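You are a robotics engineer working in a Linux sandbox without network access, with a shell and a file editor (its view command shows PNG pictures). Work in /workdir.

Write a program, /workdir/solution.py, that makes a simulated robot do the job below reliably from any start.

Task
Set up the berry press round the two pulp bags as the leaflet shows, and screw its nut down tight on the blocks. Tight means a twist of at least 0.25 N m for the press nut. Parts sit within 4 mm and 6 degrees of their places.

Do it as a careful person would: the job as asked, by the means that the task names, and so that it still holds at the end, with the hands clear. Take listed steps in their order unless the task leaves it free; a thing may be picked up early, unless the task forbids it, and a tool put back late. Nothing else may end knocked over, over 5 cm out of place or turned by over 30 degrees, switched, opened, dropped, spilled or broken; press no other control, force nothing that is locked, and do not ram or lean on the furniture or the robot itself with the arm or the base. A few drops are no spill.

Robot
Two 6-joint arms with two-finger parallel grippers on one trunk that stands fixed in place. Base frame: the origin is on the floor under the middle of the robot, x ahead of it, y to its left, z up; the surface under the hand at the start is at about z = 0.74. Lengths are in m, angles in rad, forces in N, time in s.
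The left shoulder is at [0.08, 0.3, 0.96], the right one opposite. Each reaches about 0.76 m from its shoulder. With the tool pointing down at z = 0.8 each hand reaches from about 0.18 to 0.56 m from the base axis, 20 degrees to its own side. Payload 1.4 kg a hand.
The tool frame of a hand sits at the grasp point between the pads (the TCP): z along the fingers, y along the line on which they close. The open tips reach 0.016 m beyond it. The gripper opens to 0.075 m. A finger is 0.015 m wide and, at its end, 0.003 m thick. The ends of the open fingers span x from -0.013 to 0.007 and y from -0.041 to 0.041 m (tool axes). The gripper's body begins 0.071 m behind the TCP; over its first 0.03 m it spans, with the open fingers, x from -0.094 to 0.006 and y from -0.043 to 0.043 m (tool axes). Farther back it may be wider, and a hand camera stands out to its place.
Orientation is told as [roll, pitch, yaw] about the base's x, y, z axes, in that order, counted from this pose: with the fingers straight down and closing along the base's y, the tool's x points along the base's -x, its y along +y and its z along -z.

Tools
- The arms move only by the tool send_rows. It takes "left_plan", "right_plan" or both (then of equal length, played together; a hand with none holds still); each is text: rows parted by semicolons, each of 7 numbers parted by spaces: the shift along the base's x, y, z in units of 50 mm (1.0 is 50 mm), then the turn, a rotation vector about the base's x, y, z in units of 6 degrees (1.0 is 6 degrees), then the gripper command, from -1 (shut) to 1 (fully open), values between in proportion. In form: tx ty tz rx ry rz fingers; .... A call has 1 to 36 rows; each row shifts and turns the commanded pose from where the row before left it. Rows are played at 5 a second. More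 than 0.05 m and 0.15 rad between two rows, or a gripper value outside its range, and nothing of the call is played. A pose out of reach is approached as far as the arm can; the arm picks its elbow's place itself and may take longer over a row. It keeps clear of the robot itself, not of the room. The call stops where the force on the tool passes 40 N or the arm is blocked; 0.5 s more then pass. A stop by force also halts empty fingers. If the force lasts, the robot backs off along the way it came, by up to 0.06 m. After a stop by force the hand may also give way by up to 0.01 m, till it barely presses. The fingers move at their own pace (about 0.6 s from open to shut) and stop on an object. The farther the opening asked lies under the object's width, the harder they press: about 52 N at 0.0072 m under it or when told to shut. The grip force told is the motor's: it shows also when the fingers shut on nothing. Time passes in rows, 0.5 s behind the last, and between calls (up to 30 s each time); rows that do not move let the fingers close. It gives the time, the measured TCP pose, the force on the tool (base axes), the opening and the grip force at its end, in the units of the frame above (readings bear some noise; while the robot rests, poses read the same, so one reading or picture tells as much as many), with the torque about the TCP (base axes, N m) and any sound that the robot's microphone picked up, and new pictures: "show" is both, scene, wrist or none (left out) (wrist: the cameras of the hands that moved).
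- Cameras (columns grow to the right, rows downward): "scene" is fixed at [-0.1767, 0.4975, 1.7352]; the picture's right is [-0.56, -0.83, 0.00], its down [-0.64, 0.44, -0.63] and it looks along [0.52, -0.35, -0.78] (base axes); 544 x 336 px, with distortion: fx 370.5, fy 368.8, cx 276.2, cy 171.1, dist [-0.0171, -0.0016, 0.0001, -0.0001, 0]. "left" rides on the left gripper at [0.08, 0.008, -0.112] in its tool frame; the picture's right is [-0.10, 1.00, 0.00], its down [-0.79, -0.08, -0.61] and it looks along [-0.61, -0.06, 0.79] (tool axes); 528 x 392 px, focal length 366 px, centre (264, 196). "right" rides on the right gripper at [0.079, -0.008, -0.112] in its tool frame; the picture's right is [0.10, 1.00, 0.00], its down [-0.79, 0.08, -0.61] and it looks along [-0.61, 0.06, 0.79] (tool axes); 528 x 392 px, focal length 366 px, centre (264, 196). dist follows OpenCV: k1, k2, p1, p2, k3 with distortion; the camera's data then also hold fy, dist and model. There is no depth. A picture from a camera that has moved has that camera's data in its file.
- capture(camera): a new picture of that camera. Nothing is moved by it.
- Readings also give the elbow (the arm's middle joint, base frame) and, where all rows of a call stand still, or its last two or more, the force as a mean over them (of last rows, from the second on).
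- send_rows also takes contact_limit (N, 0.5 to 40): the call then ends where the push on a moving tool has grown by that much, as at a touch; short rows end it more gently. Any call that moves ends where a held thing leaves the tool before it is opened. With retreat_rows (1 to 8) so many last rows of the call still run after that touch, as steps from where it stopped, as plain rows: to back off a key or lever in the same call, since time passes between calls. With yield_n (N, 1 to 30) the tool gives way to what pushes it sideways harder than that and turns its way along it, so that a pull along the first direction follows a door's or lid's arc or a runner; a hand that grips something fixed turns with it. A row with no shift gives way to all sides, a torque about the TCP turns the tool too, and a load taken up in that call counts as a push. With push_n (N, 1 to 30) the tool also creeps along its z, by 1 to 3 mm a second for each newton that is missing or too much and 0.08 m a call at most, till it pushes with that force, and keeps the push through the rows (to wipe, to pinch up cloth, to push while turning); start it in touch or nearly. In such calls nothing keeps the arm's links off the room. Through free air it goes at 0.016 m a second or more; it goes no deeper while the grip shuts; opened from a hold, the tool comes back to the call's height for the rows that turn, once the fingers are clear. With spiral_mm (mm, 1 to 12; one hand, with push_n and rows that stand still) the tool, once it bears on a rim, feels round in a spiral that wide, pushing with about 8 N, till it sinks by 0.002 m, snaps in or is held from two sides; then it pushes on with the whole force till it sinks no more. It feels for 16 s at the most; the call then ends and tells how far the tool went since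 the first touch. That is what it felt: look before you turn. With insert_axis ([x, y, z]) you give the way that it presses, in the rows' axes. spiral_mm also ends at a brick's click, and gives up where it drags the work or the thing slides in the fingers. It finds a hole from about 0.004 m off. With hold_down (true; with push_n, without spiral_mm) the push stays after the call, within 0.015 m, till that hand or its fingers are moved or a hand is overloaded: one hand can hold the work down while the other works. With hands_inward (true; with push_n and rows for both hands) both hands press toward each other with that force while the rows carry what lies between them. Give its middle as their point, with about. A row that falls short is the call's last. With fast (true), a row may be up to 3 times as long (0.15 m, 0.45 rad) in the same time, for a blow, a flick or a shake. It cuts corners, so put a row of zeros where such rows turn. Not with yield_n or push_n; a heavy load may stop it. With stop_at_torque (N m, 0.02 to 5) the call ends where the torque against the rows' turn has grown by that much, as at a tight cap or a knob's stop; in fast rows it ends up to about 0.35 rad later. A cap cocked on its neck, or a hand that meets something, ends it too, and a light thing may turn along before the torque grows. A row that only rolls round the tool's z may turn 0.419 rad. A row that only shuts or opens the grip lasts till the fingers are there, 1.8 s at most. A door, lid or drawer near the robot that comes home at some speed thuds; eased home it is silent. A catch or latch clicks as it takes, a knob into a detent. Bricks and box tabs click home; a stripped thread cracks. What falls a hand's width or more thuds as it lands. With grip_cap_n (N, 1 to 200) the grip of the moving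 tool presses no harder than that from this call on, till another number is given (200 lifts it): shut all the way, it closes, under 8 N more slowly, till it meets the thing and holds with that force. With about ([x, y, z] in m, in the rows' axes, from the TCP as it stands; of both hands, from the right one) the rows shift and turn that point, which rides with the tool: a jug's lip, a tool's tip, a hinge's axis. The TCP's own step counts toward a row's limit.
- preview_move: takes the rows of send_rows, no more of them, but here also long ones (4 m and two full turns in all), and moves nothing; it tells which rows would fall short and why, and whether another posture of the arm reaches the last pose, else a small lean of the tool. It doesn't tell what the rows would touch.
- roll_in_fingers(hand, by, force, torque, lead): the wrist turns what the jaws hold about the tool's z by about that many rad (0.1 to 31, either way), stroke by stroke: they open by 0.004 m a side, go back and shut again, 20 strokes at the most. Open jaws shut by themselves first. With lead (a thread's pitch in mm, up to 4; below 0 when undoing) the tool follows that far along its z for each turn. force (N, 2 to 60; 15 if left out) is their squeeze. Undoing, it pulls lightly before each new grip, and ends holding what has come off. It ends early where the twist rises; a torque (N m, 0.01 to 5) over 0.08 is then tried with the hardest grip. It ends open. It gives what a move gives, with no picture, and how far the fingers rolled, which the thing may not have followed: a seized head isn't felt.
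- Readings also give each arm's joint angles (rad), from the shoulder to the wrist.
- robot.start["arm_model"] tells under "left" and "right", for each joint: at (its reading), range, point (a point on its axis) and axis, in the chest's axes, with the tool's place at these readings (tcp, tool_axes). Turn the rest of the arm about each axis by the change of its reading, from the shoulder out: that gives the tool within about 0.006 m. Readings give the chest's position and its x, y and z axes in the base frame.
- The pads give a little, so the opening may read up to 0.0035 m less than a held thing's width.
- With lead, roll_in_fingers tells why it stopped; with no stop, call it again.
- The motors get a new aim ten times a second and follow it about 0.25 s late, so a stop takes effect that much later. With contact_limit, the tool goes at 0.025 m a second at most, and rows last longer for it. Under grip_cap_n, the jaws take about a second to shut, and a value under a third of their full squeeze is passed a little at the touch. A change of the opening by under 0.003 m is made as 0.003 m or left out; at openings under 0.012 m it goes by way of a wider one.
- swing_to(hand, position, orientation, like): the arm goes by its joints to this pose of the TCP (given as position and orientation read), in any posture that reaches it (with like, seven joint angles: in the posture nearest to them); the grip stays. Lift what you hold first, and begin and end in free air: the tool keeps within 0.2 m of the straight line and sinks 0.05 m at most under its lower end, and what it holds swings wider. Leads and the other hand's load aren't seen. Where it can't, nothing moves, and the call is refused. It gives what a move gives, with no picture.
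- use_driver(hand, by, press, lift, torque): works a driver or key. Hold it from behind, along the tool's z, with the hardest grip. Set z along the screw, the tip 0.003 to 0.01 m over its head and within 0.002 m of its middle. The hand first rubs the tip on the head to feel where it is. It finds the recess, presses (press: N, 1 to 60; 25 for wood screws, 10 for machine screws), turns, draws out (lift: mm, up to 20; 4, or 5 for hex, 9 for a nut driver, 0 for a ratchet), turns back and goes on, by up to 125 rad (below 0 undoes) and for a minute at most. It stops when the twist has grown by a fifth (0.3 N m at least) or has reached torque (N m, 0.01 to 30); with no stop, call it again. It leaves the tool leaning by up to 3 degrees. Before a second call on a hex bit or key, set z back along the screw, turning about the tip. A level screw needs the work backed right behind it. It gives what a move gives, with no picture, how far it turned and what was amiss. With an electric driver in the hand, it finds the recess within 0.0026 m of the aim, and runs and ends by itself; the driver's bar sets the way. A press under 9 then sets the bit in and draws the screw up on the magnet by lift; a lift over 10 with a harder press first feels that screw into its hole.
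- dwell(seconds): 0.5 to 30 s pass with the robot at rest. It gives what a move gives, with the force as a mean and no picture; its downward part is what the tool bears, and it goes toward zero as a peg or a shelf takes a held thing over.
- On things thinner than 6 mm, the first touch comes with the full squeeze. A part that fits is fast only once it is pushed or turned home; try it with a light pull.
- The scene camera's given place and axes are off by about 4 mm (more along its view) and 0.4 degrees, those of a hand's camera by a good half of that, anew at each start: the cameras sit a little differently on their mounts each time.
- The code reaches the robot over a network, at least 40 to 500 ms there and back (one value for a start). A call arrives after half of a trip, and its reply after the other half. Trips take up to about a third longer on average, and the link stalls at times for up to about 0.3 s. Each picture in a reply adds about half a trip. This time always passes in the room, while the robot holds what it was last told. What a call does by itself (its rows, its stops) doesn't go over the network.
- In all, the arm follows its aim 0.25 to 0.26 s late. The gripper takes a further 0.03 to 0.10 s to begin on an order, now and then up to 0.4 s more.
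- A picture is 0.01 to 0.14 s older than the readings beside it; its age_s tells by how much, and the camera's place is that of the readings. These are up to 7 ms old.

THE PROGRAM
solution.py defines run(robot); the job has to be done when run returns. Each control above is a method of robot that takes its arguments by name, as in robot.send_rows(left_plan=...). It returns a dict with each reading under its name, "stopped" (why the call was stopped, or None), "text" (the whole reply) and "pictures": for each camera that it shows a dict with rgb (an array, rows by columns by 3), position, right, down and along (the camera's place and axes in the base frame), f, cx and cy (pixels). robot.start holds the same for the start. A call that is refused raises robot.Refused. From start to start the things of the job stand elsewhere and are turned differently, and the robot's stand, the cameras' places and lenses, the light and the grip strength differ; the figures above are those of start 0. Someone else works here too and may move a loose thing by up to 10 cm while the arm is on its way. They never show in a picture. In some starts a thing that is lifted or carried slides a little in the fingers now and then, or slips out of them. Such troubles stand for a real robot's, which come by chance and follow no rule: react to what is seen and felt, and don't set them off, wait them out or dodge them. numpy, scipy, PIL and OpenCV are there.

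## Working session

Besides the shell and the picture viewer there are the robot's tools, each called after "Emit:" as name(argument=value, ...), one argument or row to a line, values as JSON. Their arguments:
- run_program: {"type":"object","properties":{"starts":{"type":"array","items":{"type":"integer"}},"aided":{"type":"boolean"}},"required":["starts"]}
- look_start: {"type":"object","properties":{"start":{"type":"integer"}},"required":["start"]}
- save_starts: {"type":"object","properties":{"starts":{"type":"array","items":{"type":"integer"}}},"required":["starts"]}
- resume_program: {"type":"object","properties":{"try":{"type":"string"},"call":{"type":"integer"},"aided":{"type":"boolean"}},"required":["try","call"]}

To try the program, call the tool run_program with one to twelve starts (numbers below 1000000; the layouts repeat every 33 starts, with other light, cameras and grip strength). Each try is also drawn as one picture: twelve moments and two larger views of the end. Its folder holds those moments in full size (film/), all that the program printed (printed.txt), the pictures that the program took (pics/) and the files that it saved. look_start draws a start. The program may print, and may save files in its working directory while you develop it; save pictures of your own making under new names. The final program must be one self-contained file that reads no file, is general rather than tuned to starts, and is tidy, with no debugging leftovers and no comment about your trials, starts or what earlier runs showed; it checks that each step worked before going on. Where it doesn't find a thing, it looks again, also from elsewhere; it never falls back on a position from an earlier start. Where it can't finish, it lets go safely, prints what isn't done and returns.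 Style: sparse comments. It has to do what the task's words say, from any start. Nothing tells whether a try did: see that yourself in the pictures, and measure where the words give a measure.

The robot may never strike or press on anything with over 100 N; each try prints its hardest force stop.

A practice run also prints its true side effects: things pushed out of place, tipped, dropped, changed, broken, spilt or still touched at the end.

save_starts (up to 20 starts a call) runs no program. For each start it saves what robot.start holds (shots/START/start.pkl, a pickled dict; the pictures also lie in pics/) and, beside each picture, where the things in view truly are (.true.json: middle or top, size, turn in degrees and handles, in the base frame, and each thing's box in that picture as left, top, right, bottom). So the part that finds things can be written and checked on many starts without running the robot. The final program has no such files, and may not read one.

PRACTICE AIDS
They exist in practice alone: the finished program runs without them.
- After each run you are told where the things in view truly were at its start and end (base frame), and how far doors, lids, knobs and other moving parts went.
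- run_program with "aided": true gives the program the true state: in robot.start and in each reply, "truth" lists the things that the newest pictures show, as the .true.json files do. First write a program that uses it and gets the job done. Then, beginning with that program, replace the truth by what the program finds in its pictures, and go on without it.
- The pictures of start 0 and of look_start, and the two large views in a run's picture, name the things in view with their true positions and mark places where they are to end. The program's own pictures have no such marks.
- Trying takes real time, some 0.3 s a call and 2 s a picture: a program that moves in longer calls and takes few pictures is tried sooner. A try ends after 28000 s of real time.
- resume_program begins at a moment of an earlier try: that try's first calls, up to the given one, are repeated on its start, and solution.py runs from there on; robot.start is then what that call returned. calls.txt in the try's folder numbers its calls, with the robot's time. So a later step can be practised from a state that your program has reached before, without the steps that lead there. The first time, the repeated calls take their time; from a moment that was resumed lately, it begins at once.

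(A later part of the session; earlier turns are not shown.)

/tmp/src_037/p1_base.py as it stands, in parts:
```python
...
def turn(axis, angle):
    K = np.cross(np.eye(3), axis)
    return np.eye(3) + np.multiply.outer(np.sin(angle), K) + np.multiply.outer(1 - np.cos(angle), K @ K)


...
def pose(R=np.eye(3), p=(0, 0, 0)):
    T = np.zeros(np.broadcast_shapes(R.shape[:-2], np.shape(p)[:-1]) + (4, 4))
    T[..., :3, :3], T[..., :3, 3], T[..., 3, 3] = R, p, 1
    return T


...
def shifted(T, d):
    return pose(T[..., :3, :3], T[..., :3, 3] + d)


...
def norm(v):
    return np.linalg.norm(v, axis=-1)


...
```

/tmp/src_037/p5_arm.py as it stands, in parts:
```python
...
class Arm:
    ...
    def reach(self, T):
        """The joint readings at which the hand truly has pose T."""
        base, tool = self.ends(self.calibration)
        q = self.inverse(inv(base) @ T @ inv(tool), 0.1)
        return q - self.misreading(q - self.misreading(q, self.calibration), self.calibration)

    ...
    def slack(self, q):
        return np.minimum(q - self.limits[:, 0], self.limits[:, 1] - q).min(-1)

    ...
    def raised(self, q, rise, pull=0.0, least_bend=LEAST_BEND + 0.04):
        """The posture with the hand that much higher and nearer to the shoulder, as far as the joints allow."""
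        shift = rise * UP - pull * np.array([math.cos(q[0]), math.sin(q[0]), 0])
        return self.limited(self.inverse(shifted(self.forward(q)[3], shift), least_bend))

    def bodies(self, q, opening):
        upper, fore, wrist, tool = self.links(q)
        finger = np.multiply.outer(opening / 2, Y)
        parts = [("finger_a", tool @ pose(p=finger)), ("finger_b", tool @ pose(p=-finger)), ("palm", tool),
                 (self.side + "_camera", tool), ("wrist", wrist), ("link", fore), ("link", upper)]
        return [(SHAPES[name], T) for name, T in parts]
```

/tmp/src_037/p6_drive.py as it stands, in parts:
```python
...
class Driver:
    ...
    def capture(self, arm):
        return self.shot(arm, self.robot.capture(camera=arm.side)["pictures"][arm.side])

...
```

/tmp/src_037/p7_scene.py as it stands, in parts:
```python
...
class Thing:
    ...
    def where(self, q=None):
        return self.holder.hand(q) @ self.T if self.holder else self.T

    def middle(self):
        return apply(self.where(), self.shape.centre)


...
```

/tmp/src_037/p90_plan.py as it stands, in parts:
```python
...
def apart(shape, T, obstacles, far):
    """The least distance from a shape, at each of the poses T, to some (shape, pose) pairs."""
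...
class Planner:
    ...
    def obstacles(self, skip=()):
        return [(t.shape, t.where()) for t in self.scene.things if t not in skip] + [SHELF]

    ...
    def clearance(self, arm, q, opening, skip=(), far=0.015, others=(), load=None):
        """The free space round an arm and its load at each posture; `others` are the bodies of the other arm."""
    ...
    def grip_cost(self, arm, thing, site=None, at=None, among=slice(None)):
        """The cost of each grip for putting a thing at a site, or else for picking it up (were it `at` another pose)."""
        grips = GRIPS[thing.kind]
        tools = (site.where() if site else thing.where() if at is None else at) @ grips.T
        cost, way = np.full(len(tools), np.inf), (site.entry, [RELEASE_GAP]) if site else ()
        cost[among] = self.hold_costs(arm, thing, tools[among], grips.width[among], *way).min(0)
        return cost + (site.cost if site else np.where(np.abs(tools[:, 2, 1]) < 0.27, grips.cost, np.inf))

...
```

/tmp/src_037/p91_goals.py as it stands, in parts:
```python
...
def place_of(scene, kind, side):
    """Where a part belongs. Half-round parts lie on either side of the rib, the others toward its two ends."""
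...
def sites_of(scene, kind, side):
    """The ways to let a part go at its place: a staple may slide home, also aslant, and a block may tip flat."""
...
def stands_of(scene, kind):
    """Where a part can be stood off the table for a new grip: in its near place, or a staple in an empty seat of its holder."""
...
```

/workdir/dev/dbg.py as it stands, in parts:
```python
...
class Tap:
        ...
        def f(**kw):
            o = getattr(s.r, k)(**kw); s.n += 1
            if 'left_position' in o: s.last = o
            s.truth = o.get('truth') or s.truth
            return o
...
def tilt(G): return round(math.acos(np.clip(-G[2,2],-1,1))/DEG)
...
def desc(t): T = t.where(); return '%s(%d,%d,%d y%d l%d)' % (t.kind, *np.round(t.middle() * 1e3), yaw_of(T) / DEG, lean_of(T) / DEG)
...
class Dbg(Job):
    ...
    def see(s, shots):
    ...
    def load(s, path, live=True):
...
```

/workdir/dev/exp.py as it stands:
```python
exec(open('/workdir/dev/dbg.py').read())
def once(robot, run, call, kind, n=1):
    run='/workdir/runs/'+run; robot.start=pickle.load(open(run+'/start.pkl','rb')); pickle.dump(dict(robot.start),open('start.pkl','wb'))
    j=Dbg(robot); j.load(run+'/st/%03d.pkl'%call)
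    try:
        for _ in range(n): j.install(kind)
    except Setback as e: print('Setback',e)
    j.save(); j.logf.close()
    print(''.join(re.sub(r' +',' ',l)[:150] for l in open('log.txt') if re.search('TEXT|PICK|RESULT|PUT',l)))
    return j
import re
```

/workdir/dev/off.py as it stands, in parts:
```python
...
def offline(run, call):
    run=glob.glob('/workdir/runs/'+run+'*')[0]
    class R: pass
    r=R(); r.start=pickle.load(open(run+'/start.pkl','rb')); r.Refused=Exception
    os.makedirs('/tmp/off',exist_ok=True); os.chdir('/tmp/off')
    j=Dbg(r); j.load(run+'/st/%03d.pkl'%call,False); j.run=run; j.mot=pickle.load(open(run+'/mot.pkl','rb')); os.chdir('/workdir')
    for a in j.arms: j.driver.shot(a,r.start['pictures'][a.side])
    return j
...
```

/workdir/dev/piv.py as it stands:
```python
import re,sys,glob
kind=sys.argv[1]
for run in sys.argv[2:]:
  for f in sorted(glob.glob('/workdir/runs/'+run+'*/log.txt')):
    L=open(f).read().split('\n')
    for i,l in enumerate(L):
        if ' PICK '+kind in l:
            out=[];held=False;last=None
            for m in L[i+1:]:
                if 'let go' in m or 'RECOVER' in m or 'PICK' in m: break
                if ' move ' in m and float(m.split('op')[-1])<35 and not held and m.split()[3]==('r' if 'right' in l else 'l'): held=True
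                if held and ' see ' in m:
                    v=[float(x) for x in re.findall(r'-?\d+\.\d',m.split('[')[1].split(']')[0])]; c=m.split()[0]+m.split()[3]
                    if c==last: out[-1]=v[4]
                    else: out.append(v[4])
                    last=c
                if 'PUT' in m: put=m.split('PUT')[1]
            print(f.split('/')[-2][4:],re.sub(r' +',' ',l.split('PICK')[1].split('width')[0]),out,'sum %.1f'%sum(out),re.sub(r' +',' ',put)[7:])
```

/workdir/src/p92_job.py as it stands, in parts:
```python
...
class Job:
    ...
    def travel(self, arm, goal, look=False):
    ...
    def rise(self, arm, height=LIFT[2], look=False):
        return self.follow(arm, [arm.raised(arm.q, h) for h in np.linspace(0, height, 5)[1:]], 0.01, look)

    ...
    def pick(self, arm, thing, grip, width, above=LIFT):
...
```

View /workdir/runs/038_start151/film.png

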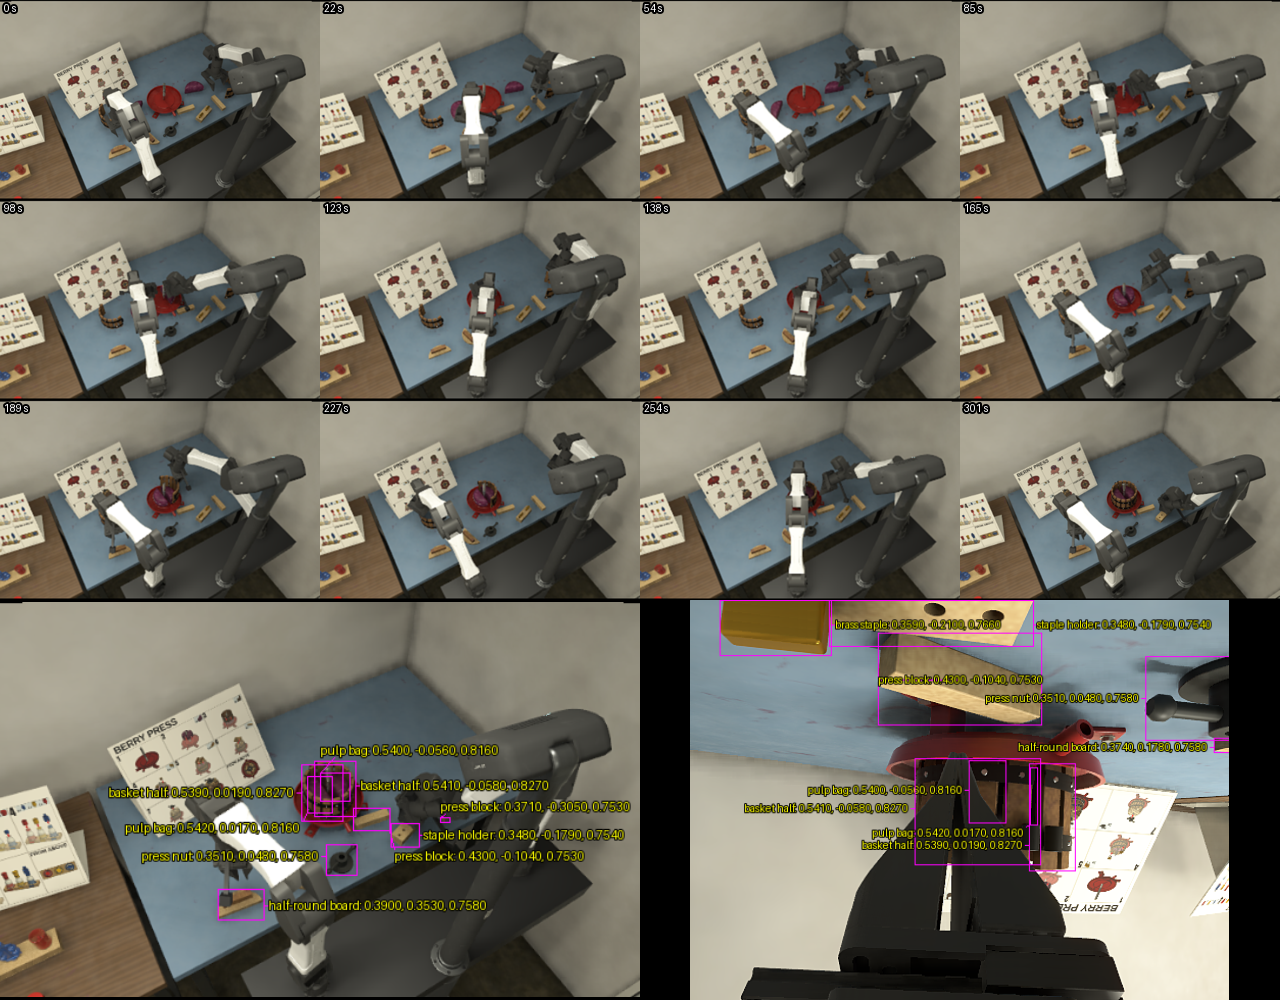

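```bash
cd /workdir && cat >> dev/exp.py <<'E'
def lift(robot, run, call, kind, near, want, side='right', k=0):
    run='/workdir/runs/'+run; robot.start=pickle.load(open(run+'/start.pkl','rb')); pickle.dump(dict(robot.start),open('start.pkl','wb'))
    j=Dbg(robot); j.load(run+'/st/%03d.pkl'%call); arm=j.arms[side=='right']
    t=min(j.scene.of(kind),key=lambda t:norm(t.middle()[:2]-near)); G=GRIPS[kind]
    c=j.planner.grip_cost(arm,t)+[abs(tilt(g)-want) for g in G.T]; g=np.argsort(c)[k]
    try:
        j.pick(arm,t,G.T[g],G.width[g]); print('held'); j.travel(arm,arm.raised(arm.q,0,-0.04))
    except Setback as e: print('Setback',e)
    robot.dwell(seconds=2); j.logf.close()
    print(''.join(re.sub(r' +',' ',l)[:110]+'\n' for l in open('log.txt') if re.search('TEXT|PICK|RESULT|PUT',l)))
    arm.load=None; j.rise(arm,0.1) if 0 else robot.send_rows(right_plan='0 0 0.8 0 0 0 1;0 0 0.8 0 0 0 1;0 0 0.8 0 0 0 1')
E
cat > solution.py <<'E'
exec(open('/workdir/dev/exp.py').read())
def run(robot): lift(robot,'037_start151',97,'staple',(0.327,-0.152),4)
E
```

```text
(no output)
```

Emit:
resume_program(
  try="037_start151",
  call=97,
)

```text
start 151: the program ran to its end; ended at 296 s after 12 calls; force stops 0; side effects: none; picture: runs/039_start151/film.png
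truly, at the start (base frame, m): pulp bag middle [0.543, -0.233, 0.771], turned -17.0 degrees; basket half middle [0.422, -0.439, 0.787], turned -127.0 degrees; brass staple middle [0.359, -0.21, 0.766], turned -70.0 degrees; half-round board middle [0.374, 0.178, 0.758], turned 103.0 degrees; press block middle [0.371, -0.305, 0.753], turned -179.0 degrees; pulp bag middle [0.569, 0.16, 0.771], turned 46.0 degrees; basket half middle [0.582, 0.324, 0.787], turned 113.0 degrees; brass staple middle [0.337, -0.148, 0.766], turned -70.0 degrees; half-round board middle [0.39, 0.353, 0.758], turned -6.0 degrees; press block middle [0.43, -0.104, 0.753], turned 81.0 degrees; press nut middle [0.351, 0.048, 0.758], turned -72.0 degrees; staple holder middle [0.348, -0.179, 0.754], turned -70.0 degrees; leaflet middle [0.821, 0.275, 0.873], turned -82.0 degrees
truly, at the end (base frame, m): pulp bag middle [0.54, -0.056, 0.816], turned -90.0 degrees; basket half middle [0.541, -0.058, 0.827], turned -90.0 degrees; brass staple middle [0.359, -0.21, 0.766], turned -70.0 degrees; half-round board middle [0.374, 0.178, 0.758], turned 103.0 degrees; press block middle [0.371, -0.305, 0.753], turned -179.0 degrees; pulp bag middle [0.542, 0.017, 0.816], turned 91.0 degrees; basket half middle [0.539, 0.019, 0.827], turned 90.0 degrees; brass staple middle [0.378, -0.157, 0.757], turned -75.0 degrees; half-round board middle [0.39, 0.353, 0.758], turned -6.0 degrees; press block middle [0.43, -0.104, 0.753], turned 81.0 degrees; press nut middle [0.351, 0.048, 0.758], turned -72.0 degrees; staple holder middle [0.348, -0.179, 0.754], turned -70.0 degrees
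held
c99 3s PICK staple(327,-152,765 y-71 l0) right grip [ 0. -2. 48.] tilt 4 width 33.6
```

```bash
cd /workdir && cat runs/039_start151/log.txt | cut -c1-200; tail -12 runs/039_start151/calls.txt; grep -n "" runs/037_start151/log.txt | sed -n 1,140p | grep -E "see . (bag|half)|PICK" | cut -c1-130 | head -60
```

```text
c99 3s PICK staple(327,-152,765 y-71 l0) right grip [ 0. -2. 48.] tilt 4 width 33.6
c100 10s   move l 1 [-1.0 -0.6 -0.9|0.2 -0.2 0.0] F [2. 0. 1.] op 17.7
c101 15s   move r 1 [-0.2 0.2 0.6|-0.1 -0.0 -0.1] F [-4. -3. -1.] op 53.6
c101 15s   see r staple n49 e0.80 c0.84 [-0.1 0.2 0.0|0.0 -0.0 1.0] 
c102 16s   move r 4 [-0.6 0.1 -0.1|0.2 0.1 -0.1] F [2. 1. 2.] op 53.6
c103 21s   move r 4 [1.7 1.4 -0.7|0.5 -0.4 -0.1] F [ 1. -1.  2.] op 53.6
c103 21s   see r staple n62 e0.80 c0.87 [0.2 -0.1 -0.0|0.1 -0.1 -0.1] 
c104 22s   move r 4 [0.4 -0.3 -0.0|-0.1 0.0 0.0] F [-0. -1. -1.] op 53.6
c106 30s   move r 4 [-0.5 0.0 -0.7|-0.2 0.3 0.0] F [ 1.  1. -4.] op 33.3
c106 30s   see r staple n72 e0.77 c0.78 [-0.5 0.2 0.1|-0.2 -0.5 0.3] 
c107 35s   move r 8 [-0.4 0.7 0.7|-0.2 0.2 -0.4] F [1. 2. 0.] op 33.3
98 266.0 s capture
99 266.2 s capture
100 273.2 s send_rows
101 277.0 s send_rows
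102 278.9 s send_rows
103 282.1 s send_rows
104 283.7 s send_rows
105 286.5 s send_rows
106 289.1 s send_rows
107 292.6 s send_rows
108 295.2 s dwell
109 296.4 s send_rows
57:c6 96s PICK bag(535,-236,771 y-17 l0) right grip [ 34. -34.  42.] tilt 49 width 47.2
60:c8 138s   see r bag n110 e0.66 c0.85 [-1.2 0.8 0.0|0.0 0.0 -0.1] 
63:c10 145s   see r bag n142 e0.55 c0.82 [-0.3 -0.7 -0.0|-0.0 -0.0 0.1] 
66:c13 157s   see r bag n125 e0.73 c0.83 [0.3 0.9 -0.3|0.1 0.0 -0.0] 
69:c14 182s   see r bag n125 e0.71 c0.84 [0.2 0.6 -0.2|-0.6 0.1 -0.2] 
70:c14 182s   see r bag n125 e0.71 c0.84 [0.3 0.7 0.0|-0.8 0.3 -0.2] 
84:c25 255s PICK bag(561,156,771 y45 l0) left grip [35. 26. 50.] tilt 49 width 49.9
87:c27 274s   see l bag n99 e0.76 c0.94 [-0.7 0.9 0.0|0.0 -0.0 0.1] 
89:c28 282s   see l bag n154 e0.77 c0.91 [-0.5 0.2 0.0|0.0 -0.0 -0.3] 
91:c30 295s   see l bag n153 e0.80 c0.92 [-0.2 -1.1 -0.3|0.6 -0.1 0.1] 
94:c31 313s   see l bag n153 e0.73 c0.89 [0.1 -0.1 -0.0|0.0 0.1 0.0] 
125:c54 431s PICK half(412,-443,788 y-127 l0) right grip [ 69. -16.  98.] tilt 21 width 8.6
128:c56 447s   see r half n435 e0.71 c0.90 [0.1 -0.3 0.0|-0.0 0.0 -0.1] 
131:c58 455s   see r half n656 e0.69 c0.90 [0.3 0.7 0.0|0.0 -0.0 0.1] 
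134:c61 475s   see r half n642 e0.70 c0.91 [-0.1 0.5 -0.7|-0.2 0.1 0.2] 
135:c61 475s   see r half n643 e0.71 c0.91 [-0.1 0.4 -0.8|-0.2 0.1 0.2] 
138:c62 500s   see r half n620 e0.70 c0.91 [0.4 -0.1 -0.1|0.1 0.2 -0.1] 
139:c62 500s   see r half n620 e0.70 c0.91 [0.5 -0.3 -0.2|0.1 0.2 -0.1] 
```

```bash
cd /workdir && cat > solution.py <<'E'
exec(open('/workdir/dev/exp.py').read())
def run(robot):
    rise=Dbg.rise
    def staged(s,arm,height=LIFT[2],look=False):
        s.see([s.driver.capture(arm)])
        for _ in range(5):
            shots=rise(s,arm,0.0085,True); s.see(shots)
        return shots
    Dbg.rise=staged
    once(robot,'037_start151',97,'staple'); robot.dwell(seconds=2)
E
```

```text
(no output)
```

Emit:
resume_program(
  try="037_start151",
  call=97,
)

```text
start 151: the program ran to its end; ended at 366 s after 35 calls; force stops 0; side effects: none; picture: runs/040_start151/film.png
truly, at the start (base frame, m): pulp bag middle [0.543, -0.233, 0.771], turned -17.0 degrees; basket half middle [0.422, -0.439, 0.787], turned -127.0 degrees; brass staple middle [0.359, -0.21, 0.766], turned -70.0 degrees; half-round board middle [0.374, 0.178, 0.758], turned 103.0 degrees; press block middle [0.371, -0.305, 0.753], turned -179.0 degrees; pulp bag middle [0.569, 0.16, 0.771], turned 46.0 degrees; basket half middle [0.582, 0.324, 0.787], turned 113.0 degrees; brass staple middle [0.337, -0.148, 0.766], turned -70.0 degrees; half-round board middle [0.39, 0.353, 0.758], turned -6.0 degrees; press block middle [0.43, -0.104, 0.753], turned 81.0 degrees; press nut middle [0.351, 0.048, 0.758], turned -72.0 degrees; staple holder middle [0.348, -0.179, 0.754], turned -70.0 degrees; leaflet middle [0.821, 0.275, 0.873], turned -82.0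 degrees
truly, at the end (base frame, m): pulp bag middle [0.54, -0.056, 0.816], turned -90.0 degrees; basket half middle [0.539, -0.059, 0.827], turned -90.0 degrees; brass staple middle [0.359, -0.21, 0.766], turned -71.0 degrees; half-round board middle [0.374, 0.178, 0.758], turned 103.0 degrees; press block middle [0.371, -0.305, 0.753], turned -179.0 degrees; pulp bag middle [0.542, 0.017, 0.816], turned 91.0 degrees; basket half middle [0.54, 0.02, 0.827], turned 90.0 degrees; brass staple middle [0.622, -0.02, 0.857], turned -90.0 degrees; half-round board middle [0.39, 0.353, 0.758], turned -6.0 degrees; press block middle [0.43, -0.104, 0.753], turned 81.0 degrees; press nut middle [0.351, 0.048, 0.758], turned -72.0 degrees; staple holder middle [0.348, -0.179, 0.754], turned -71.0 degrees; leaflet middle [0.821, 0.275, 0.873], turned -82.0 degrees
c99 15s PICK staple(327,-152,765 y-71 l0) right grip [ 0. -1. 48.] tilt 48 width 33.6
c110 65s PUT staple 1 [ 0.614 -0.024 0.841] cost 0.0
c131 167s RESULT staple [-0.0 -0.0 -0.3|0.9 -0.6 -0.8] misfit 0.23
```

```bash
cd /workdir && cat runs/040_start151/log.txt | sed -E 's/ +/ /g' | cut -c1-150 | sed -n 4,40p
```

```text
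c101 37s see r staple n71 e0.76 c0.93 [0.4 0.0 0.0|-0.0 0.0 0.0] 
c102 43s move r 4 [-0.1 0.6 -1.1|0.1 0.3 -0.0] F [-1. 0. 3.] op 53.6
c102 43s see r staple n73 e0.81 c0.94 [0.0 -0.1 -0.1|-0.0 -0.0 -0.2] 
c103 44s move r 4 [0.3 -0.2 -0.0|-0.2 0.0 -0.1] F [ 2. 2. -3.] op 53.6
c105 49s see r staple n70 e0.81 c0.95 [-0.3 0.4 0.1|-0.3 -0.3 0.5] 
c106 54s move r 4 [-0.3 0.8 -0.4|0.1 -0.2 0.3] F [ 1. 0. -5.] op 33.3
c106 54s see r staple n87 e0.81 c0.94 [-0.1 0.0 0.1|-0.2 -0.2 -0.2] BAD:leaflet
c107 57s move r 4 [0.4 -0.7 0.7|0.1 -0.0 -0.1] F [ 1. 1. -5.] op 33.3
c107 57s see r staple n110 e0.78 c0.93 [-0.0 0.1 0.0|-0.3 0.0 -0.1] BAD:leaflet
c108 60s move r 4 [0.3 0.5 0.2|0.0 -0.2 0.1] F [ 2. 1. -4.] op 33.3
c108 60s see r staple n133 e0.77 c0.92 [-0.1 0.0 0.1|-0.1 -0.2 -0.1] 
c109 62s move r 4 [-0.2 -0.6 -0.2|-0.0 0.1 -0.0] F [ 0. -0. -5.] op 33.3
c109 62s see r staple n132 e0.76 c0.93 [-0.1 0.0 0.1|-0.0 -0.2 -0.0] 
c110 65s move r 4 [-0.0 -0.0 0.4|-0.1 0.1 -0.1] F [ 1. -0. -5.] op 33.3
c110 65s see r staple n133 e0.78 c0.92 [-0.1 0.0 0.1|-0.0 -0.2 -0.0] 
c110 65s see r staple n131 e0.78 c0.92 [-0.1 0.0 0.1|0.0 -0.2 0.0] 
c110 65s PUT staple 1 [ 0.614 -0.024 0.841] cost 0.0
c111 92s move r 8 [0.2 0.8 1.2|0.0 -0.1 0.2] F [-11. -7. -2.] op 33.3
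c111 92s see r staple n44 e0.74 c0.81 [-0.2 0.0 -0.1|-0.0 -0.2 -0.0] 
c112 106s move l 1 [-0.5 0.6 -0.4|0.3 0.1 0.2] F [-8. 2. -2.] op 0.0
c113 108s see rl staple n89 e0.69 c0.80 [0.7 -0.0 -1.3|-0.0 0.5 -0.0] 
c113 108s see rl staple n91 e0.69 c0.80 [1.3 0.0 -2.2|-0.1 0.7 0.0] 
c114 113s move r 4 [-0.3 -0.8 -0.6|-0.2 0.3 -0.1] F [8. 5. 1.] op 33.3
c115 114s see rl staple n63 e0.68 c0.70 [0.1 0.0 -0.1|-0.0 0.1 -0.0] 
c115 114s see rl staple n62 e0.71 c0.70 [0.8 0.1 -0.3|-0.2 1.5 -0.0] 
c116 119s move r 4 [-0.0 -0.9 -3.0|-0.0 0.4 -0.1] F [-0. 0. -3.] op 33.3
c117 120s move r 4 [-0.8 0.6 -1.0|0.2 0.0 -0.0] F [11. 6. -1.] op 33.3
c118 122s move r 4 [1.4 0.1 3.8|0.3 -0.4 -0.0] F [2. 1. 1.] op 33.3
c119 129s move r 4 [-1.2 0.3 -4.9|0.1 0.0 0.1] F [ 9. 6. -1.] op 33.3
c120 130s see rl staple n8 e0.82 c0.62 [-0.0 -0.0 -0.3|0.0 0.0 0.0] 
c120 130s let go [0.0 -0.0 1.1|0.1 -0.1 0.0]
c121 134s move r 1 [-0.9 -0.0 -1.7|-0.0 -0.1 0.0] F [10. 6. 1.] op 33.3
c123 137s see r staple n0 e0.00 c0.00 [0.0 0.0 0.0|0.0 0.0 0.0] BAD:press
c124 139s move r 4 [-0.3 0.5 -0.2|0.2 -0.2 0.1] F [-4. -2. -2.] op 42.4
c124 139s see r staple n8 e0.88 c0.71 [-0.5 0.2 -0.9|0.1 -0.0 -0.6] 
c125 142s move r 4 [1.0 0.2 1.2|0.1 -0.2 -0.1] F [ 6. 4. -0.] op 42.4
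c125 142s see r staple n9 e0.70 c0.59 [-0.4 -0.1 -0.1|0.1 -0.1 -0.4] BAD:leaflet
```

```bash
cd /workdir && export OMP_NUM_THREADS=1 OPENBLAS_NUM_THREADS=1 && cat > dev/t24.py <<'E'
exec(open('/workdir/dev/off.py').read())
j=offline('037_start167',118); sc,pl=j.scene,j.planner; G=GRIPS['staple']
t=max(sc.of('staple'),key=lambda t:t.middle()[1]); print(desc(t), len(G.T))
sites=sites_of(sc,'staple',1); tl=np.array([tilt(g) for g in G.T])
for arm in j.arms:
    print(arm.side)
    pk=pl.grip_cost(arm,t); print(' pick holder',{int(a):round(float(pk[tl==a].min()),1) for a in np.unique(tl) if np.isfinite(pk[tl==a].min())})
    st=stands_of(sc,'staple')[0]
    pk=pl.grip_cost(arm,t,None,st.rest()); print(' pick near',{int(a):round(float(pk[tl==a].min()),1) for a in np.unique(tl) if np.isfinite(pk[tl==a].min())})
    for s in sites[::2]:
        c=pl.grip_cost(arm,t,s)-s.cost; print('  h%d lean %.0f'%((s.where()[2,3]-s.rest()[2,3])*1e3, math.asin(s.where()[0,2])/DEG),{int(a):round(float(c[tl==a].min()),1) for a in np.unique(tl) if np.isfinite(c[tl==a].min())})
E
python3 dev/t24.py; python3 dev/piv.py staple 0[12]*start2 0[123]*start35 0*start101 0*start200 | cut -c1-190
```

```text
staple(392,-203,766 y-82 l0) 1438
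left
 pick holder {}
 pick near {32: 1.7, 36: 1.7, 40: 1.9, 44: 2.1, 48: 2.3, 52: 2.5, 56: 2.7, 60: 2.9, 64: 3.1, 68: 3.3, 72: 3.5, 76: 3.8, 80: 4.0, 84: 4.2}
  h5 lean 0 {}
  h6 lean -0 {}
  h6 lean 0 {}
  h10 lean 0 {}
  h11 lean -0 {}
  h11 lean 0 {}
  h15 lean 0 {}
  h16 lean -0 {}
  h16 lean 0 {}
right
 pick holder {0: 1.0, 4: 1.0, 8: 1.0, 12: 1.0, 16: 1.1, 20: 1.2, 24: 1.3, 28: 1.3, 32: 1.4, 36: 1.5, 40: 1.7, 44: 1.8, 48: 1.9, 52: 2.1, 56: 2.3, 60: 2.6, 64: 2.9}
 pick near {24: 1.7, 28: 1.2, 32: 1.4, 36: 1.7, 40: 1.9, 44: 2.1, 48: 2.3, 52: 2.5, 56: 2.7, 60: 2.9, 64: 3.1, 68: 3.3, 72: 3.5, 76: 3.8, 80: 4.0, 84: 4.2}
  h5 lean 0 {}
  h6 lean -0 {}
  h6 lean 0 {}
  h10 lean 0 {}
  h11 lean -0 {}
  h11 lean 0 {}
  h15 lean 0 {}
  h16 lean -0 {52: 1.9, 56: 1.1}
  h16 lean 0 {}
start27  staple(380,-43,766 y105 l0) left grip [ 0. 1. 48.] tilt 48  [-0.7, -0.0, -0.0, 0.1, -0.0] sum -0.6  1 [0.626 0.038 0.841] cost 0.0
start27  staple(398,-106,766 y106 l1) left grip [ 0. 6. 50.] tilt 24  [-0.2, -0.2, -0.1, -0.0, 0.3] sum -0.2  -1 [0.459 0.036 0.841] cost 0.0
start21  staple(313,-138,766 y-87 l0) right grip [ 0. -6. 49.] tilt 16  [-0.1, 0.3, 0.7, 0.2, 0.3] sum 1.4  None [ 0.452 -0.024 0.841] cost 0.0
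start21  staple(451,-24,857 y-91 l0) right grip [ 0. -7. 48.] tilt 48  [-0.5, -0.1, 0.5, 1.1, 0.0] sum 1.0  1 [ 0.618 -0.024 0.841] cost 0.0
start21  staple(317,-204,766 y-86 l0) right grip [ 0. -6. 49.] tilt 16  [0.5, 0.1, 0.2, 0.2, 0.3] sum 1.3  -1 [ 0.452 -0.024 0.841] cost 0.0
start26  staple(388,-345,766 y98 l0) right grip [ 0. 1. 49.] tilt 44  [0.2, 0.0, 0.2, 1.5, 0.2] sum 2.1  1 [ 0.626 -0.067 0.841] cost 0.0
start26  staple(379,-280,766 y97 l0) right grip [ 0. 6. 49.] tilt 12  [0.0, 0.0, 0.0, 0.0, 0.3] sum 0.3  -1 [ 0.459 -0.068 0.841] cost 0.0
start101  staple(392,-203,766 y96 l0) right grip [ 0. 4. 47.] tilt 56  [-2.2, -1.3, -2.1, -0.5] sum -6.1  1 [ 0.682 -0.019 0.851] cost 3.0
start101  staple(392,-204,766 y97 l0) right grip [ 0. 4. 47.] tilt 56  [-2.1, -3.5, -1.4] sum -7.0  1 [ 0.683 -0.019 0.851] cost 3.0
start101  staple(392,-203,766 y97 l0) right grip [ 0. 4. 47.] tilt 56  [-2.1, -1.2, -0.5] sum -3.8  1 [ 0.683 -0.019 0.851] cost 3.0
start101  staple(391,-204,766 y98 l0) right grip [ 0. 7. 47.] tilt 56  [-1.9, -1.2, -0.5, -0.4, -0.2] sum -4.2  1 [ 0.683 -0.019 0.851] cost 3.0
start101  staple(400,-268,765 y98 l1) right grip [ 0. 6. 50.] tilt 28  [0.6, 0.1, 1.1, 0.9, 0.2] sum 2.9  -1 [ 0.516 -0.02 0.841] cost 0.0
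start200  staple(393,-205,766 y96 l0) right grip [ 0. 4. 47.] tilt 56  [-6.0] sum -6.0  1 [ 0.683 -0.023 0.851] cost 3.0
start200  staple(401,-271,766 y96 l1) right grip [ 0. 4. 47.] tilt 56  [-5.9, -1.7, -3.0] sum -10.6  1 [ 0.683 -0.023 0.851] cost 3.0
start200  staple(394,-206,766 y97 l0) right grip [ 0. 4. 47.] tilt 56  [-5.0, -2.7, -2.2] sum -9.9  1 [ 0.684 -0.022 0.851] cost 3.0
start200  staple(389,-208,766 y100 l0) right grip [ 0. 4. 47.] tilt 56  [-5.0, -1.9, -3.5, -5.7, -0.1] sum -16.2  1 [ 0.684 -0.024 0.851] cost 3.0
start200  staple(525,-123,752 y40 l102) right grip [-14. -8. 8.] tilt 76  [0.0, 0.0, -2.0, -2.4] sum -4.4  1 [ 0.684 -0.024 0.851] cost 3.0
start200  staple(372,-85,746 y28 l92) right grip [ 0. 16. 40.] tilt 68  [2.1, -1.2, -0.3, -0.8, -0.1] sum -0.3  None [ 0.518 -0.023 0.841] cost 0.0
start200  staple(518,-23,857 y93 l0) right grip [ 0. 13. 48.] tilt 52  [] sum 0.0  None [ 0.518 -0.023 0.841] cost 0.0
start200  staple(518,-24,857 y-87 l1) right grip [ 0. -6. 50.] tilt 28  [-0.1, 0.1, 0.1, -0.0, 0.0] sum 0.1  None [ 0.388 -0.207 0.749] cost 0.0
start200  staple(387,-208,766 y-80 l0) right grip [ 0. -4. 47.] tilt 56  [-5.5, -2.1, 4.1] sum -3.5  1 [ 0.685 -0.023 0.851] cost 3.0
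start200  staple(387,-209,766 y-80 l0) right grip [ 0. -4. 47.] tilt 56  [-5.8, -2.5, -3.8] sum -12.1  1 [ 0.685 -0.023 0.851] cost 3.0
start200  staple(386,-208,766 y-79 l0) right grip [ 0. 2. 47.] tilt 56  [-5.2, -1.6, -1.9] sum -8.7  1 [ 0.685 -0.024 0.851] cost 3.0
start200  staple(382,-209,766 y-75 l0) right grip [ 0. 2. 47.] tilt 56  [-2.3, -3.7, -3.7] sum -9.7  1 [ 0.684 -0.023 0.851] cost 3.0
start200  staple(381,-208,766 y-77 l0) right grip [ 0. 2. 47.] tilt 56  [-4.6, -1.6, -2.3] sum -8.5  1 [ 0.684 -0.022 0.851] cost 3.0
start200  staple(379,-207,766 y-75 l0) right grip [ 0. 2. 47.] tilt 56  [-5.2, -2.0, -1.0] sum -8.2  1 [ 0.685 -0.023 0.851] cost 3.0
```

```bash
cd /workdir && export OMP_NUM_THREADS=1 OPENBLAS_NUM_THREADS=1 && cat > dev/t25.py <<'E'
exec(open('/workdir/dev/off.py').read())
j=offline('037_start167',118); sc,pl=j.scene,j.planner; G=GRIPS['staple']
t=max(sc.of('staple'),key=lambda t:t.middle()[1])
P=place_of(sc,'staple',1); print(P[:3,3]); tl=np.array([tilt(g) for g in G.T])
names='fa fb palm cam wrist fore'.split()
for arm in j.arms:
  print(arm.side, arm.limits.T, arm.straight, arm.lengths, arm.wrist)
  for flip in (1,-1):
   for want in (48,56,64,72,80):
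    T=P@G.T; ok=(tl==want)&(T[:,0,2]>0)&(np.sign(T[:,2,0])==flip)
    if not ok.any(): continue
    g=np.flatnonzero(ok)[G.cost[ok].argmin()]
    out=[]
    for h in (6,16,28,40):
        q=arm.reach(shifted(T[g],h*MM*UP))
        B=arm.bodies(q[None],0.042); d=[apart(s,S,pl.obstacles([t]),0.03)[0]*1e3 for s,S in B[:6]]
        out.append('h%d bend %.2f slack %.2f(j%d) %s %.0f'%(h,q[2]-arm.straight,arm.slack(q),np.minimum(q - arm.limits[:, 0], arm.limits[:, 1] - q).argmin()+1,names[np.argmin(d)],min(d)))
    print(' xup' if flip>0 else ' xdown',want,' | '.join(out))
E
python3 dev/t25.py
```

```text
[ 0.682 -0.021  0.835]
left [[-2.583 -1.536  0.51  -1.536  0.25  -2.059]
 [ 3.019  2.059  3.054  1.536  2.892  2.059]] 0.24000970502971675 (np.float64(0.020000000000000004), np.float64(0.2640403946368813), np.float64(0.25222184679365106), np.float64(0.07401154243817007)) [-0.044 -0.    -0.166]
 xup 48 h6 bend 0.45 slack -0.69(j6) fb 0 | h16 bend 0.43 slack -0.69(j6) fb 1 | h28 bend 0.41 slack -0.69(j6) fb 0 | h40 bend 0.37 slack -0.69(j6) fb 1
 xup 56 h6 bend 0.69 slack -0.74(j6) fb 0 | h16 bend 0.69 slack -0.74(j6) palm 1 | h28 bend 0.68 slack -0.74(j6) palm 0 | h40 bend 0.66 slack -0.74(j6) palm 1
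 xup 64 h6 bend 0.82 slack -0.81(j6) fa 0 | h16 bend 0.82 slack -0.81(j6) fa 0 | h28 bend 0.82 slack -0.81(j6) palm 0 | h40 bend 0.81 slack -0.81(j6) fb 0
 xup 72 h6 bend 0.87 slack -0.89(j6) fa 0 | h16 bend 0.88 slack -0.89(j6) palm 0 | h28 bend 0.89 slack -0.89(j6) fb 0 | h40 bend 0.89 slack -0.89(j6) fb 0
 xup 80 h6 bend 0.87 slack -0.98(j6) palm 0 | h16 bend 0.88 slack -0.98(j6) fb 0 | h28 bend 0.89 slack -0.98(j6) fa 0 | h40 bend 0.90 slack -0.98(j6) fb 0
 xdown 48 h6 bend 0.10 slack -0.17(j3) fb 1 | h16 bend 0.10 slack -0.17(j3) fb 0 | h28 bend 0.10 slack -0.17(j3) fb 1 | h40 bend 0.10 slack -0.17(j3) fb 0
 xdown 56 h6 bend 0.10 slack -0.17(j3) fa 1 | h16 bend 0.10 slack -0.17(j3) fb 0 | h28 bend 0.10 slack -0.17(j3) fb 1 | h40 bend 0.10 slack -0.17(j3) fa 3
 xdown 64 h6 bend 0.24 slack -0.03(j3) cam 0 | h16 bend 0.19 slack -0.08(j3) cam 0 | h28 bend 0.10 slack -0.17(j3) cam 1 | h40 bend 0.10 slack -0.17(j3) cam 3
 xdown 72 h6 bend 0.63 slack 0.36(j3) cam 0 | h16 bend 0.62 slack 0.35(j3) cam 0 | h28 bend 0.60 slack 0.33(j3) cam 0 | h40 bend 0.57 slack 0.30(j3) cam 0
 xdown 80 h6 bend 0.80 slack 0.53(j3) fb 0 | h16 bend 0.80 slack 0.53(j3) fb 0 | h28 bend 0.79 slack 0.52(j3) cam 0 | h40 bend 0.78 slack 0.51(j3) cam 0
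right [[-2.583 -1.536  0.51  -1.536  0.25  -2.059]
 [ 3.019  2.059  3.054  1.536  2.892  2.059]] 0.24025052617136256 (np.float64(0.020000000000000004), np.float64(0.2639565873396608), np.float64(0.25220900063241203), np.float64(0.07396443087060917)) [-0.044 -0.    -0.166]
 xup 48 h6 bend 0.75 slack -0.72(j6) fb 0 | h16 bend 0.74 slack -0.72(j6) fb 1 | h28 bend 0.72 slack -0.72(j6) fb 0 | h40 bend 0.70 slack -0.72(j6) fb 1
 xup 56 h6 bend 0.92 slack -0.77(j6) fb 0 | h16 bend 0.91 slack -0.77(j6) palm 1 | h28 bend 0.91 slack -0.77(j6) palm 0 | h40 bend 0.89 slack -0.77(j6) palm 1
 xup 64 h6 bend 1.02 slack -0.84(j6) fa 0 | h16 bend 1.02 slack -0.84(j6) fa 0 | h28 bend 1.02 slack -0.84(j6) palm 0 | h40 bend 1.02 slack -0.84(j6) fb 0
 xup 72 h6 bend 1.07 slack -0.92(j6) fa 0 | h16 bend 1.07 slack -0.92(j6) palm 0 | h28 bend 1.08 slack -0.92(j6) fb 0 | h40 bend 1.08 slack -0.92(j6) fb 0
 xup 80 h6 bend 1.06 slack -1.00(j6) palm 0 | h16 bend 1.07 slack -1.00(j6) fb 0 | h28 bend 1.08 slack -1.00(j6) fa 0 | h40 bend 1.09 slack -1.00(j6) fb 0
 xdown 48 h6 bend 0.10 slack -0.17(j3) fb 0 | h16 bend 0.10 slack -0.17(j3) palm 1 | h28 bend 0.10 slack -0.17(j3) fb 1 | h40 bend 0.10 slack -0.17(j3) fa 6
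 xdown 56 h6 bend 0.10 slack -0.17(j3) cam 1 | h16 bend 0.10 slack -0.17(j3) cam 2 | h28 bend 0.10 slack -0.17(j3) fb 7 | h40 bend 0.10 slack -0.17(j3) fb 15
 xdown 64 h6 bend 0.63 slack 0.36(j3) cam 0 | h16 bend 0.61 slack 0.34(j3) cam 0 | h28 bend 0.58 slack 0.31(j3) cam 1 | h40 bend 0.55 slack 0.28(j3) cam 3
 xdown 72 h6 bend 0.86 slack 0.59(j3) cam 0 | h16 bend 0.85 slack 0.58(j3) cam 0 | h28 bend 0.84 slack 0.57(j3) cam 0 | h40 bend 0.82 slack 0.55(j3) cam 0
 xdown 80 h6 bend 1.00 slack 0.73(j3) fb 0 | h16 bend 1.00 slack 0.73(j3) cam 0 | h28 bend 0.99 slack 0.72(j3) cam 0 | h40 bend 0.98 slack 0.71(j3) cam 0
```

```bash
cd /workdir && export OMP_NUM_THREADS=1 OPENBLAS_NUM_THREADS=1 && cat > dev/t25.py <<'E'
exec(open('/workdir/dev/off.py').read())
j=offline('037_start167',118); sc,pl=j.scene,j.planner; G=GRIPS['staple']
t=max(sc.of('staple'),key=lambda t:t.middle()[1])
P=place_of(sc,'staple',1); tl=np.array([tilt(g) for g in G.T]); mouth=pose(p=0.02*UP)
for arm in j.arms:
  for want in (48,):
    T=P@G.T; ok=(tl==want)&(T[:,0,2]>0)&(T[:,2,0]<0)
    g=np.flatnonzero(ok)[G.cost[ok].argmin()]; print(arm.side,want,G.T[g][:3,3]*1e3)
    for h in (11,16,19):
      for yaw in (-7,0,7):
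        rows=[]
        for side in (-22,-16,-11,0,11,16,22):
          row=''
          for fore in (-16,-12,-8,-4,0,4,8,12,16):
            off=mouth@pose(turn(UP,yaw*DEG)@turn(Y,side*DEG)@turn(X,fore*DEG))@inv(mouth)@pose(p=h*MM*UP); W=P@off; along=W[:3,2]
            Q=arm.reach(np.array([shifted(W@G.T[g],along*d*MM) for d in (0,(28-h)/2,28-h,40-h)]))
            if arm.slack(Q).min()<0.04: row+='  r'; continue
            c=pl.clearance(arm,Q,np.full(4,0.042),[t],0.02).min()*1e3; row+='%3d'%c
          rows.append(row)
        print(' h%d yaw%2d'%(h,yaw),' |'.join(rows))
E
python3 dev/t25.py
```

```text
left 48 [ 0.     2.21  43.257]
 h11 yaw-7   r  r  r  r  r  r  r  r  r |  r  r  r  r  r  r  r  r  r |  0  r  r  r  r  r  r  r  r |  0  r  r  r  r  r  r  r  r |  0  0  r  r  r  r  r  r  r |  0  0  0  r  r  r  r  r  r |  0  0  0  r  r  r  r  r  r
 h11 yaw 0   r  r  r  r  r  r  r  r  r |  r  r  r  r  r  r  r  r  r |  r  r  r  r  r  r  r  r  r |  0  r  r  r  r  r  r  r  r |  0  0  r  r  r  r  r  r  r |  0  0  0  r  r  r  r  r  r |  0  0  0  r  r  r  r  r  r
 h11 yaw 7   r  r  r  r  r  r  r  r  r |  r  r  r  r  r  r  r  r  r |  r  r  r  r  r  r  r  r  r |  r  r  r  r  r  r  r  r  r |  0  0  r  r  r  r  r  r  r |  0  0  r  r  r  r  r  r  r |  0  0  0  r  r  r  r  r  r
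 h16 yaw-7   r  r  r  r  r  r  r  r  r |  r  r  r  r  r  r  r  r  r |  0  r  r  r  r  r  r  r  r |  0  r  r  r  r  r  r  r  r |  0  0  r  r  r  r  r  r  r |  0  0  1  r  r  r  r  r  r |  0  0  0  r  r  r  r  r  r
 h16 yaw 0   r  r  r  r  r  r  r  r  r |  r  r  r  r  r  r  r  r  r |  r  r  r  r  r  r  r  r  r |  0  r  r  r  r  r  r  r  r |  0  0  r  r  r  r  r  r  r |  0  0  1  r  r  r  r  r  r |  0  0  0  r  r  r  r  r  r
 h16 yaw 7   r  r  r  r  r  r  r  r  r |  r  r  r  r  r  r  r  r  r |  r  r  r  r  r  r  r  r  r |  r  r  r  r  r  r  r  r  r |  0  0  r  r  r  r  r  r  r |  0  0  r  r  r  r  r  r  r |  0  0  1  r  r  r  r  r  r
 h19 yaw-7   r  r  r  r  r  r  r  r  r |  r  r  r  r  r  r  r  r  r |  0  r  r  r  r  r  r  r  r |  0  r  r  r  r  r  r  r  r |  0  0  r  r  r  r  r  r  r |  0  0  3  r  r  r  r  r  r |  0  0  2  r  r  r  r  r  r
 h19 yaw 0   r  r  r  r  r  r  r  r  r |  r  r  r  r  r  r  r  r  r |  r  r  r  r  r  r  r  r  r |  0  r  r  r  r  r  r  r  r |  0  0  r  r  r  r  r  r  r |  0  0  3  r  r  r  r  r  r |  0  0  1  r  r  r  r  r  r
 h19 yaw 7   r  r  r  r  r  r  r  r  r |  r  r  r  r  r  r  r  r  r |  r  r  r  r  r  r  r  r  r |  r  r  r  r  r  r  r  r  r |  0  0  r  r  r  r  r  r  r |  0  0  r  r  r  r  r  r  r |  0  0  1  r  r  r  r  r  r
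right 48 [ 0.     2.21  43.257]
 h11 yaw-7   0  0  0  0  1  r  r  r  r |  0  0  0  2  r  r  r  r  r |  0  0  0  r  r  r  r  r  r |  0  r  r  r  r  r  r  r  r |  r  r  r  r  r  r  r  r  r |  r  r  r  r  r  r  r  r  r |  r  r  r  r  r  r  r  r  r
 h11 yaw 0   0  0  0  3  5  r  r  r  r |  0  0  0  4  r  r  r  r  r |  0  0  0  r  r  r  r  r  r |  0  0  r  r  r  r  r  r  r |  0  r  r  r  r  r  r  r  r |  r  r  r  r  r  r  r  r  r |  r  r  r  r  r  r  r  r  r
 h11 yaw 7   0  0  0  4  r  r  r  r  r |  0  0  0  6  r  r  r  r  r |  0  0  0  r  r  r  r  r  r |  0  0  0  r  r  r  r  r  r |  0  0  r  r  r  r  r  r  r |  0  r  r  r  r  r  r  r  r |  0  r  r  r  r  r  r  r  r
 h16 yaw-7   0  0  0  2  5  r  r  r  r |  0  0  1  5  r  r  r  r  r |  0  0  2  r  r  r  r  r  r |  0  r  r  r  r  r  r  r  r |  r  r  r  r  r  r  r  r  r |  r  r  r  r  r  r  r  r  r |  r  r  r  r  r  r  r  r  r
 h16 yaw 0   0  0  0  6  8  r  r  r  r |  0  0  0  8  r  r  r  r  r |  0  0  1  r  r  r  r  r  r |  0  0  r  r  r  r  r  r  r |  0  r  r  r  r  r  r  r  r |  r  r  r  r  r  r  r  r  r |  r  r  r  r  r  r  r  r  r
 h16 yaw 7   0  0  0  8  r  r  r  r  r |  0  0  1 10  r  r  r  r  r |  0  0  2  r  r  r  r  r  r |  0  0  2  r  r  r  r  r  r |  0  0  r  r  r  r  r  r  r |  0  r  r  r  r  r  r  r  r |  0  r  r  r  r  r  r  r  r
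 h19 yaw-7   0  0  3  5  7  r  r  r  r |  0  0  3  7  r  r  r  r  r |  0  0  3  r  r  r  r  r  r |  0  r  r  r  r  r  r  r  r |  r  r  r  r  r  r  r  r  r |  r  r  r  r  r  r  r  r  r |  r  r  r  r  r  r  r  r  r
 h19 yaw 0   0  0  1  8 10  r  r  r  r |  0  0  3 10  r  r  r  r  r |  0  0  4  r  r  r  r  r  r |  0  0  r  r  r  r  r  r  r |  0  r  r  r  r  r  r  r  r |  r  r  r  r  r  r  r  r  r |  r  r  r  r  r  r  r  r  r
 h19 yaw 7   0  0  1 11  r  r  r  r  r |  0  0  3 12  r  r  r  r  r |  0  0  4  r  r  r  r  r  r |  0  0  3  r  r  r  r  r  r |  0  0  r  r  r  r  r  r  r |  0  r  r  r  r  r  r  r  r |  0  r  r  r  r  r  r  r  r
```

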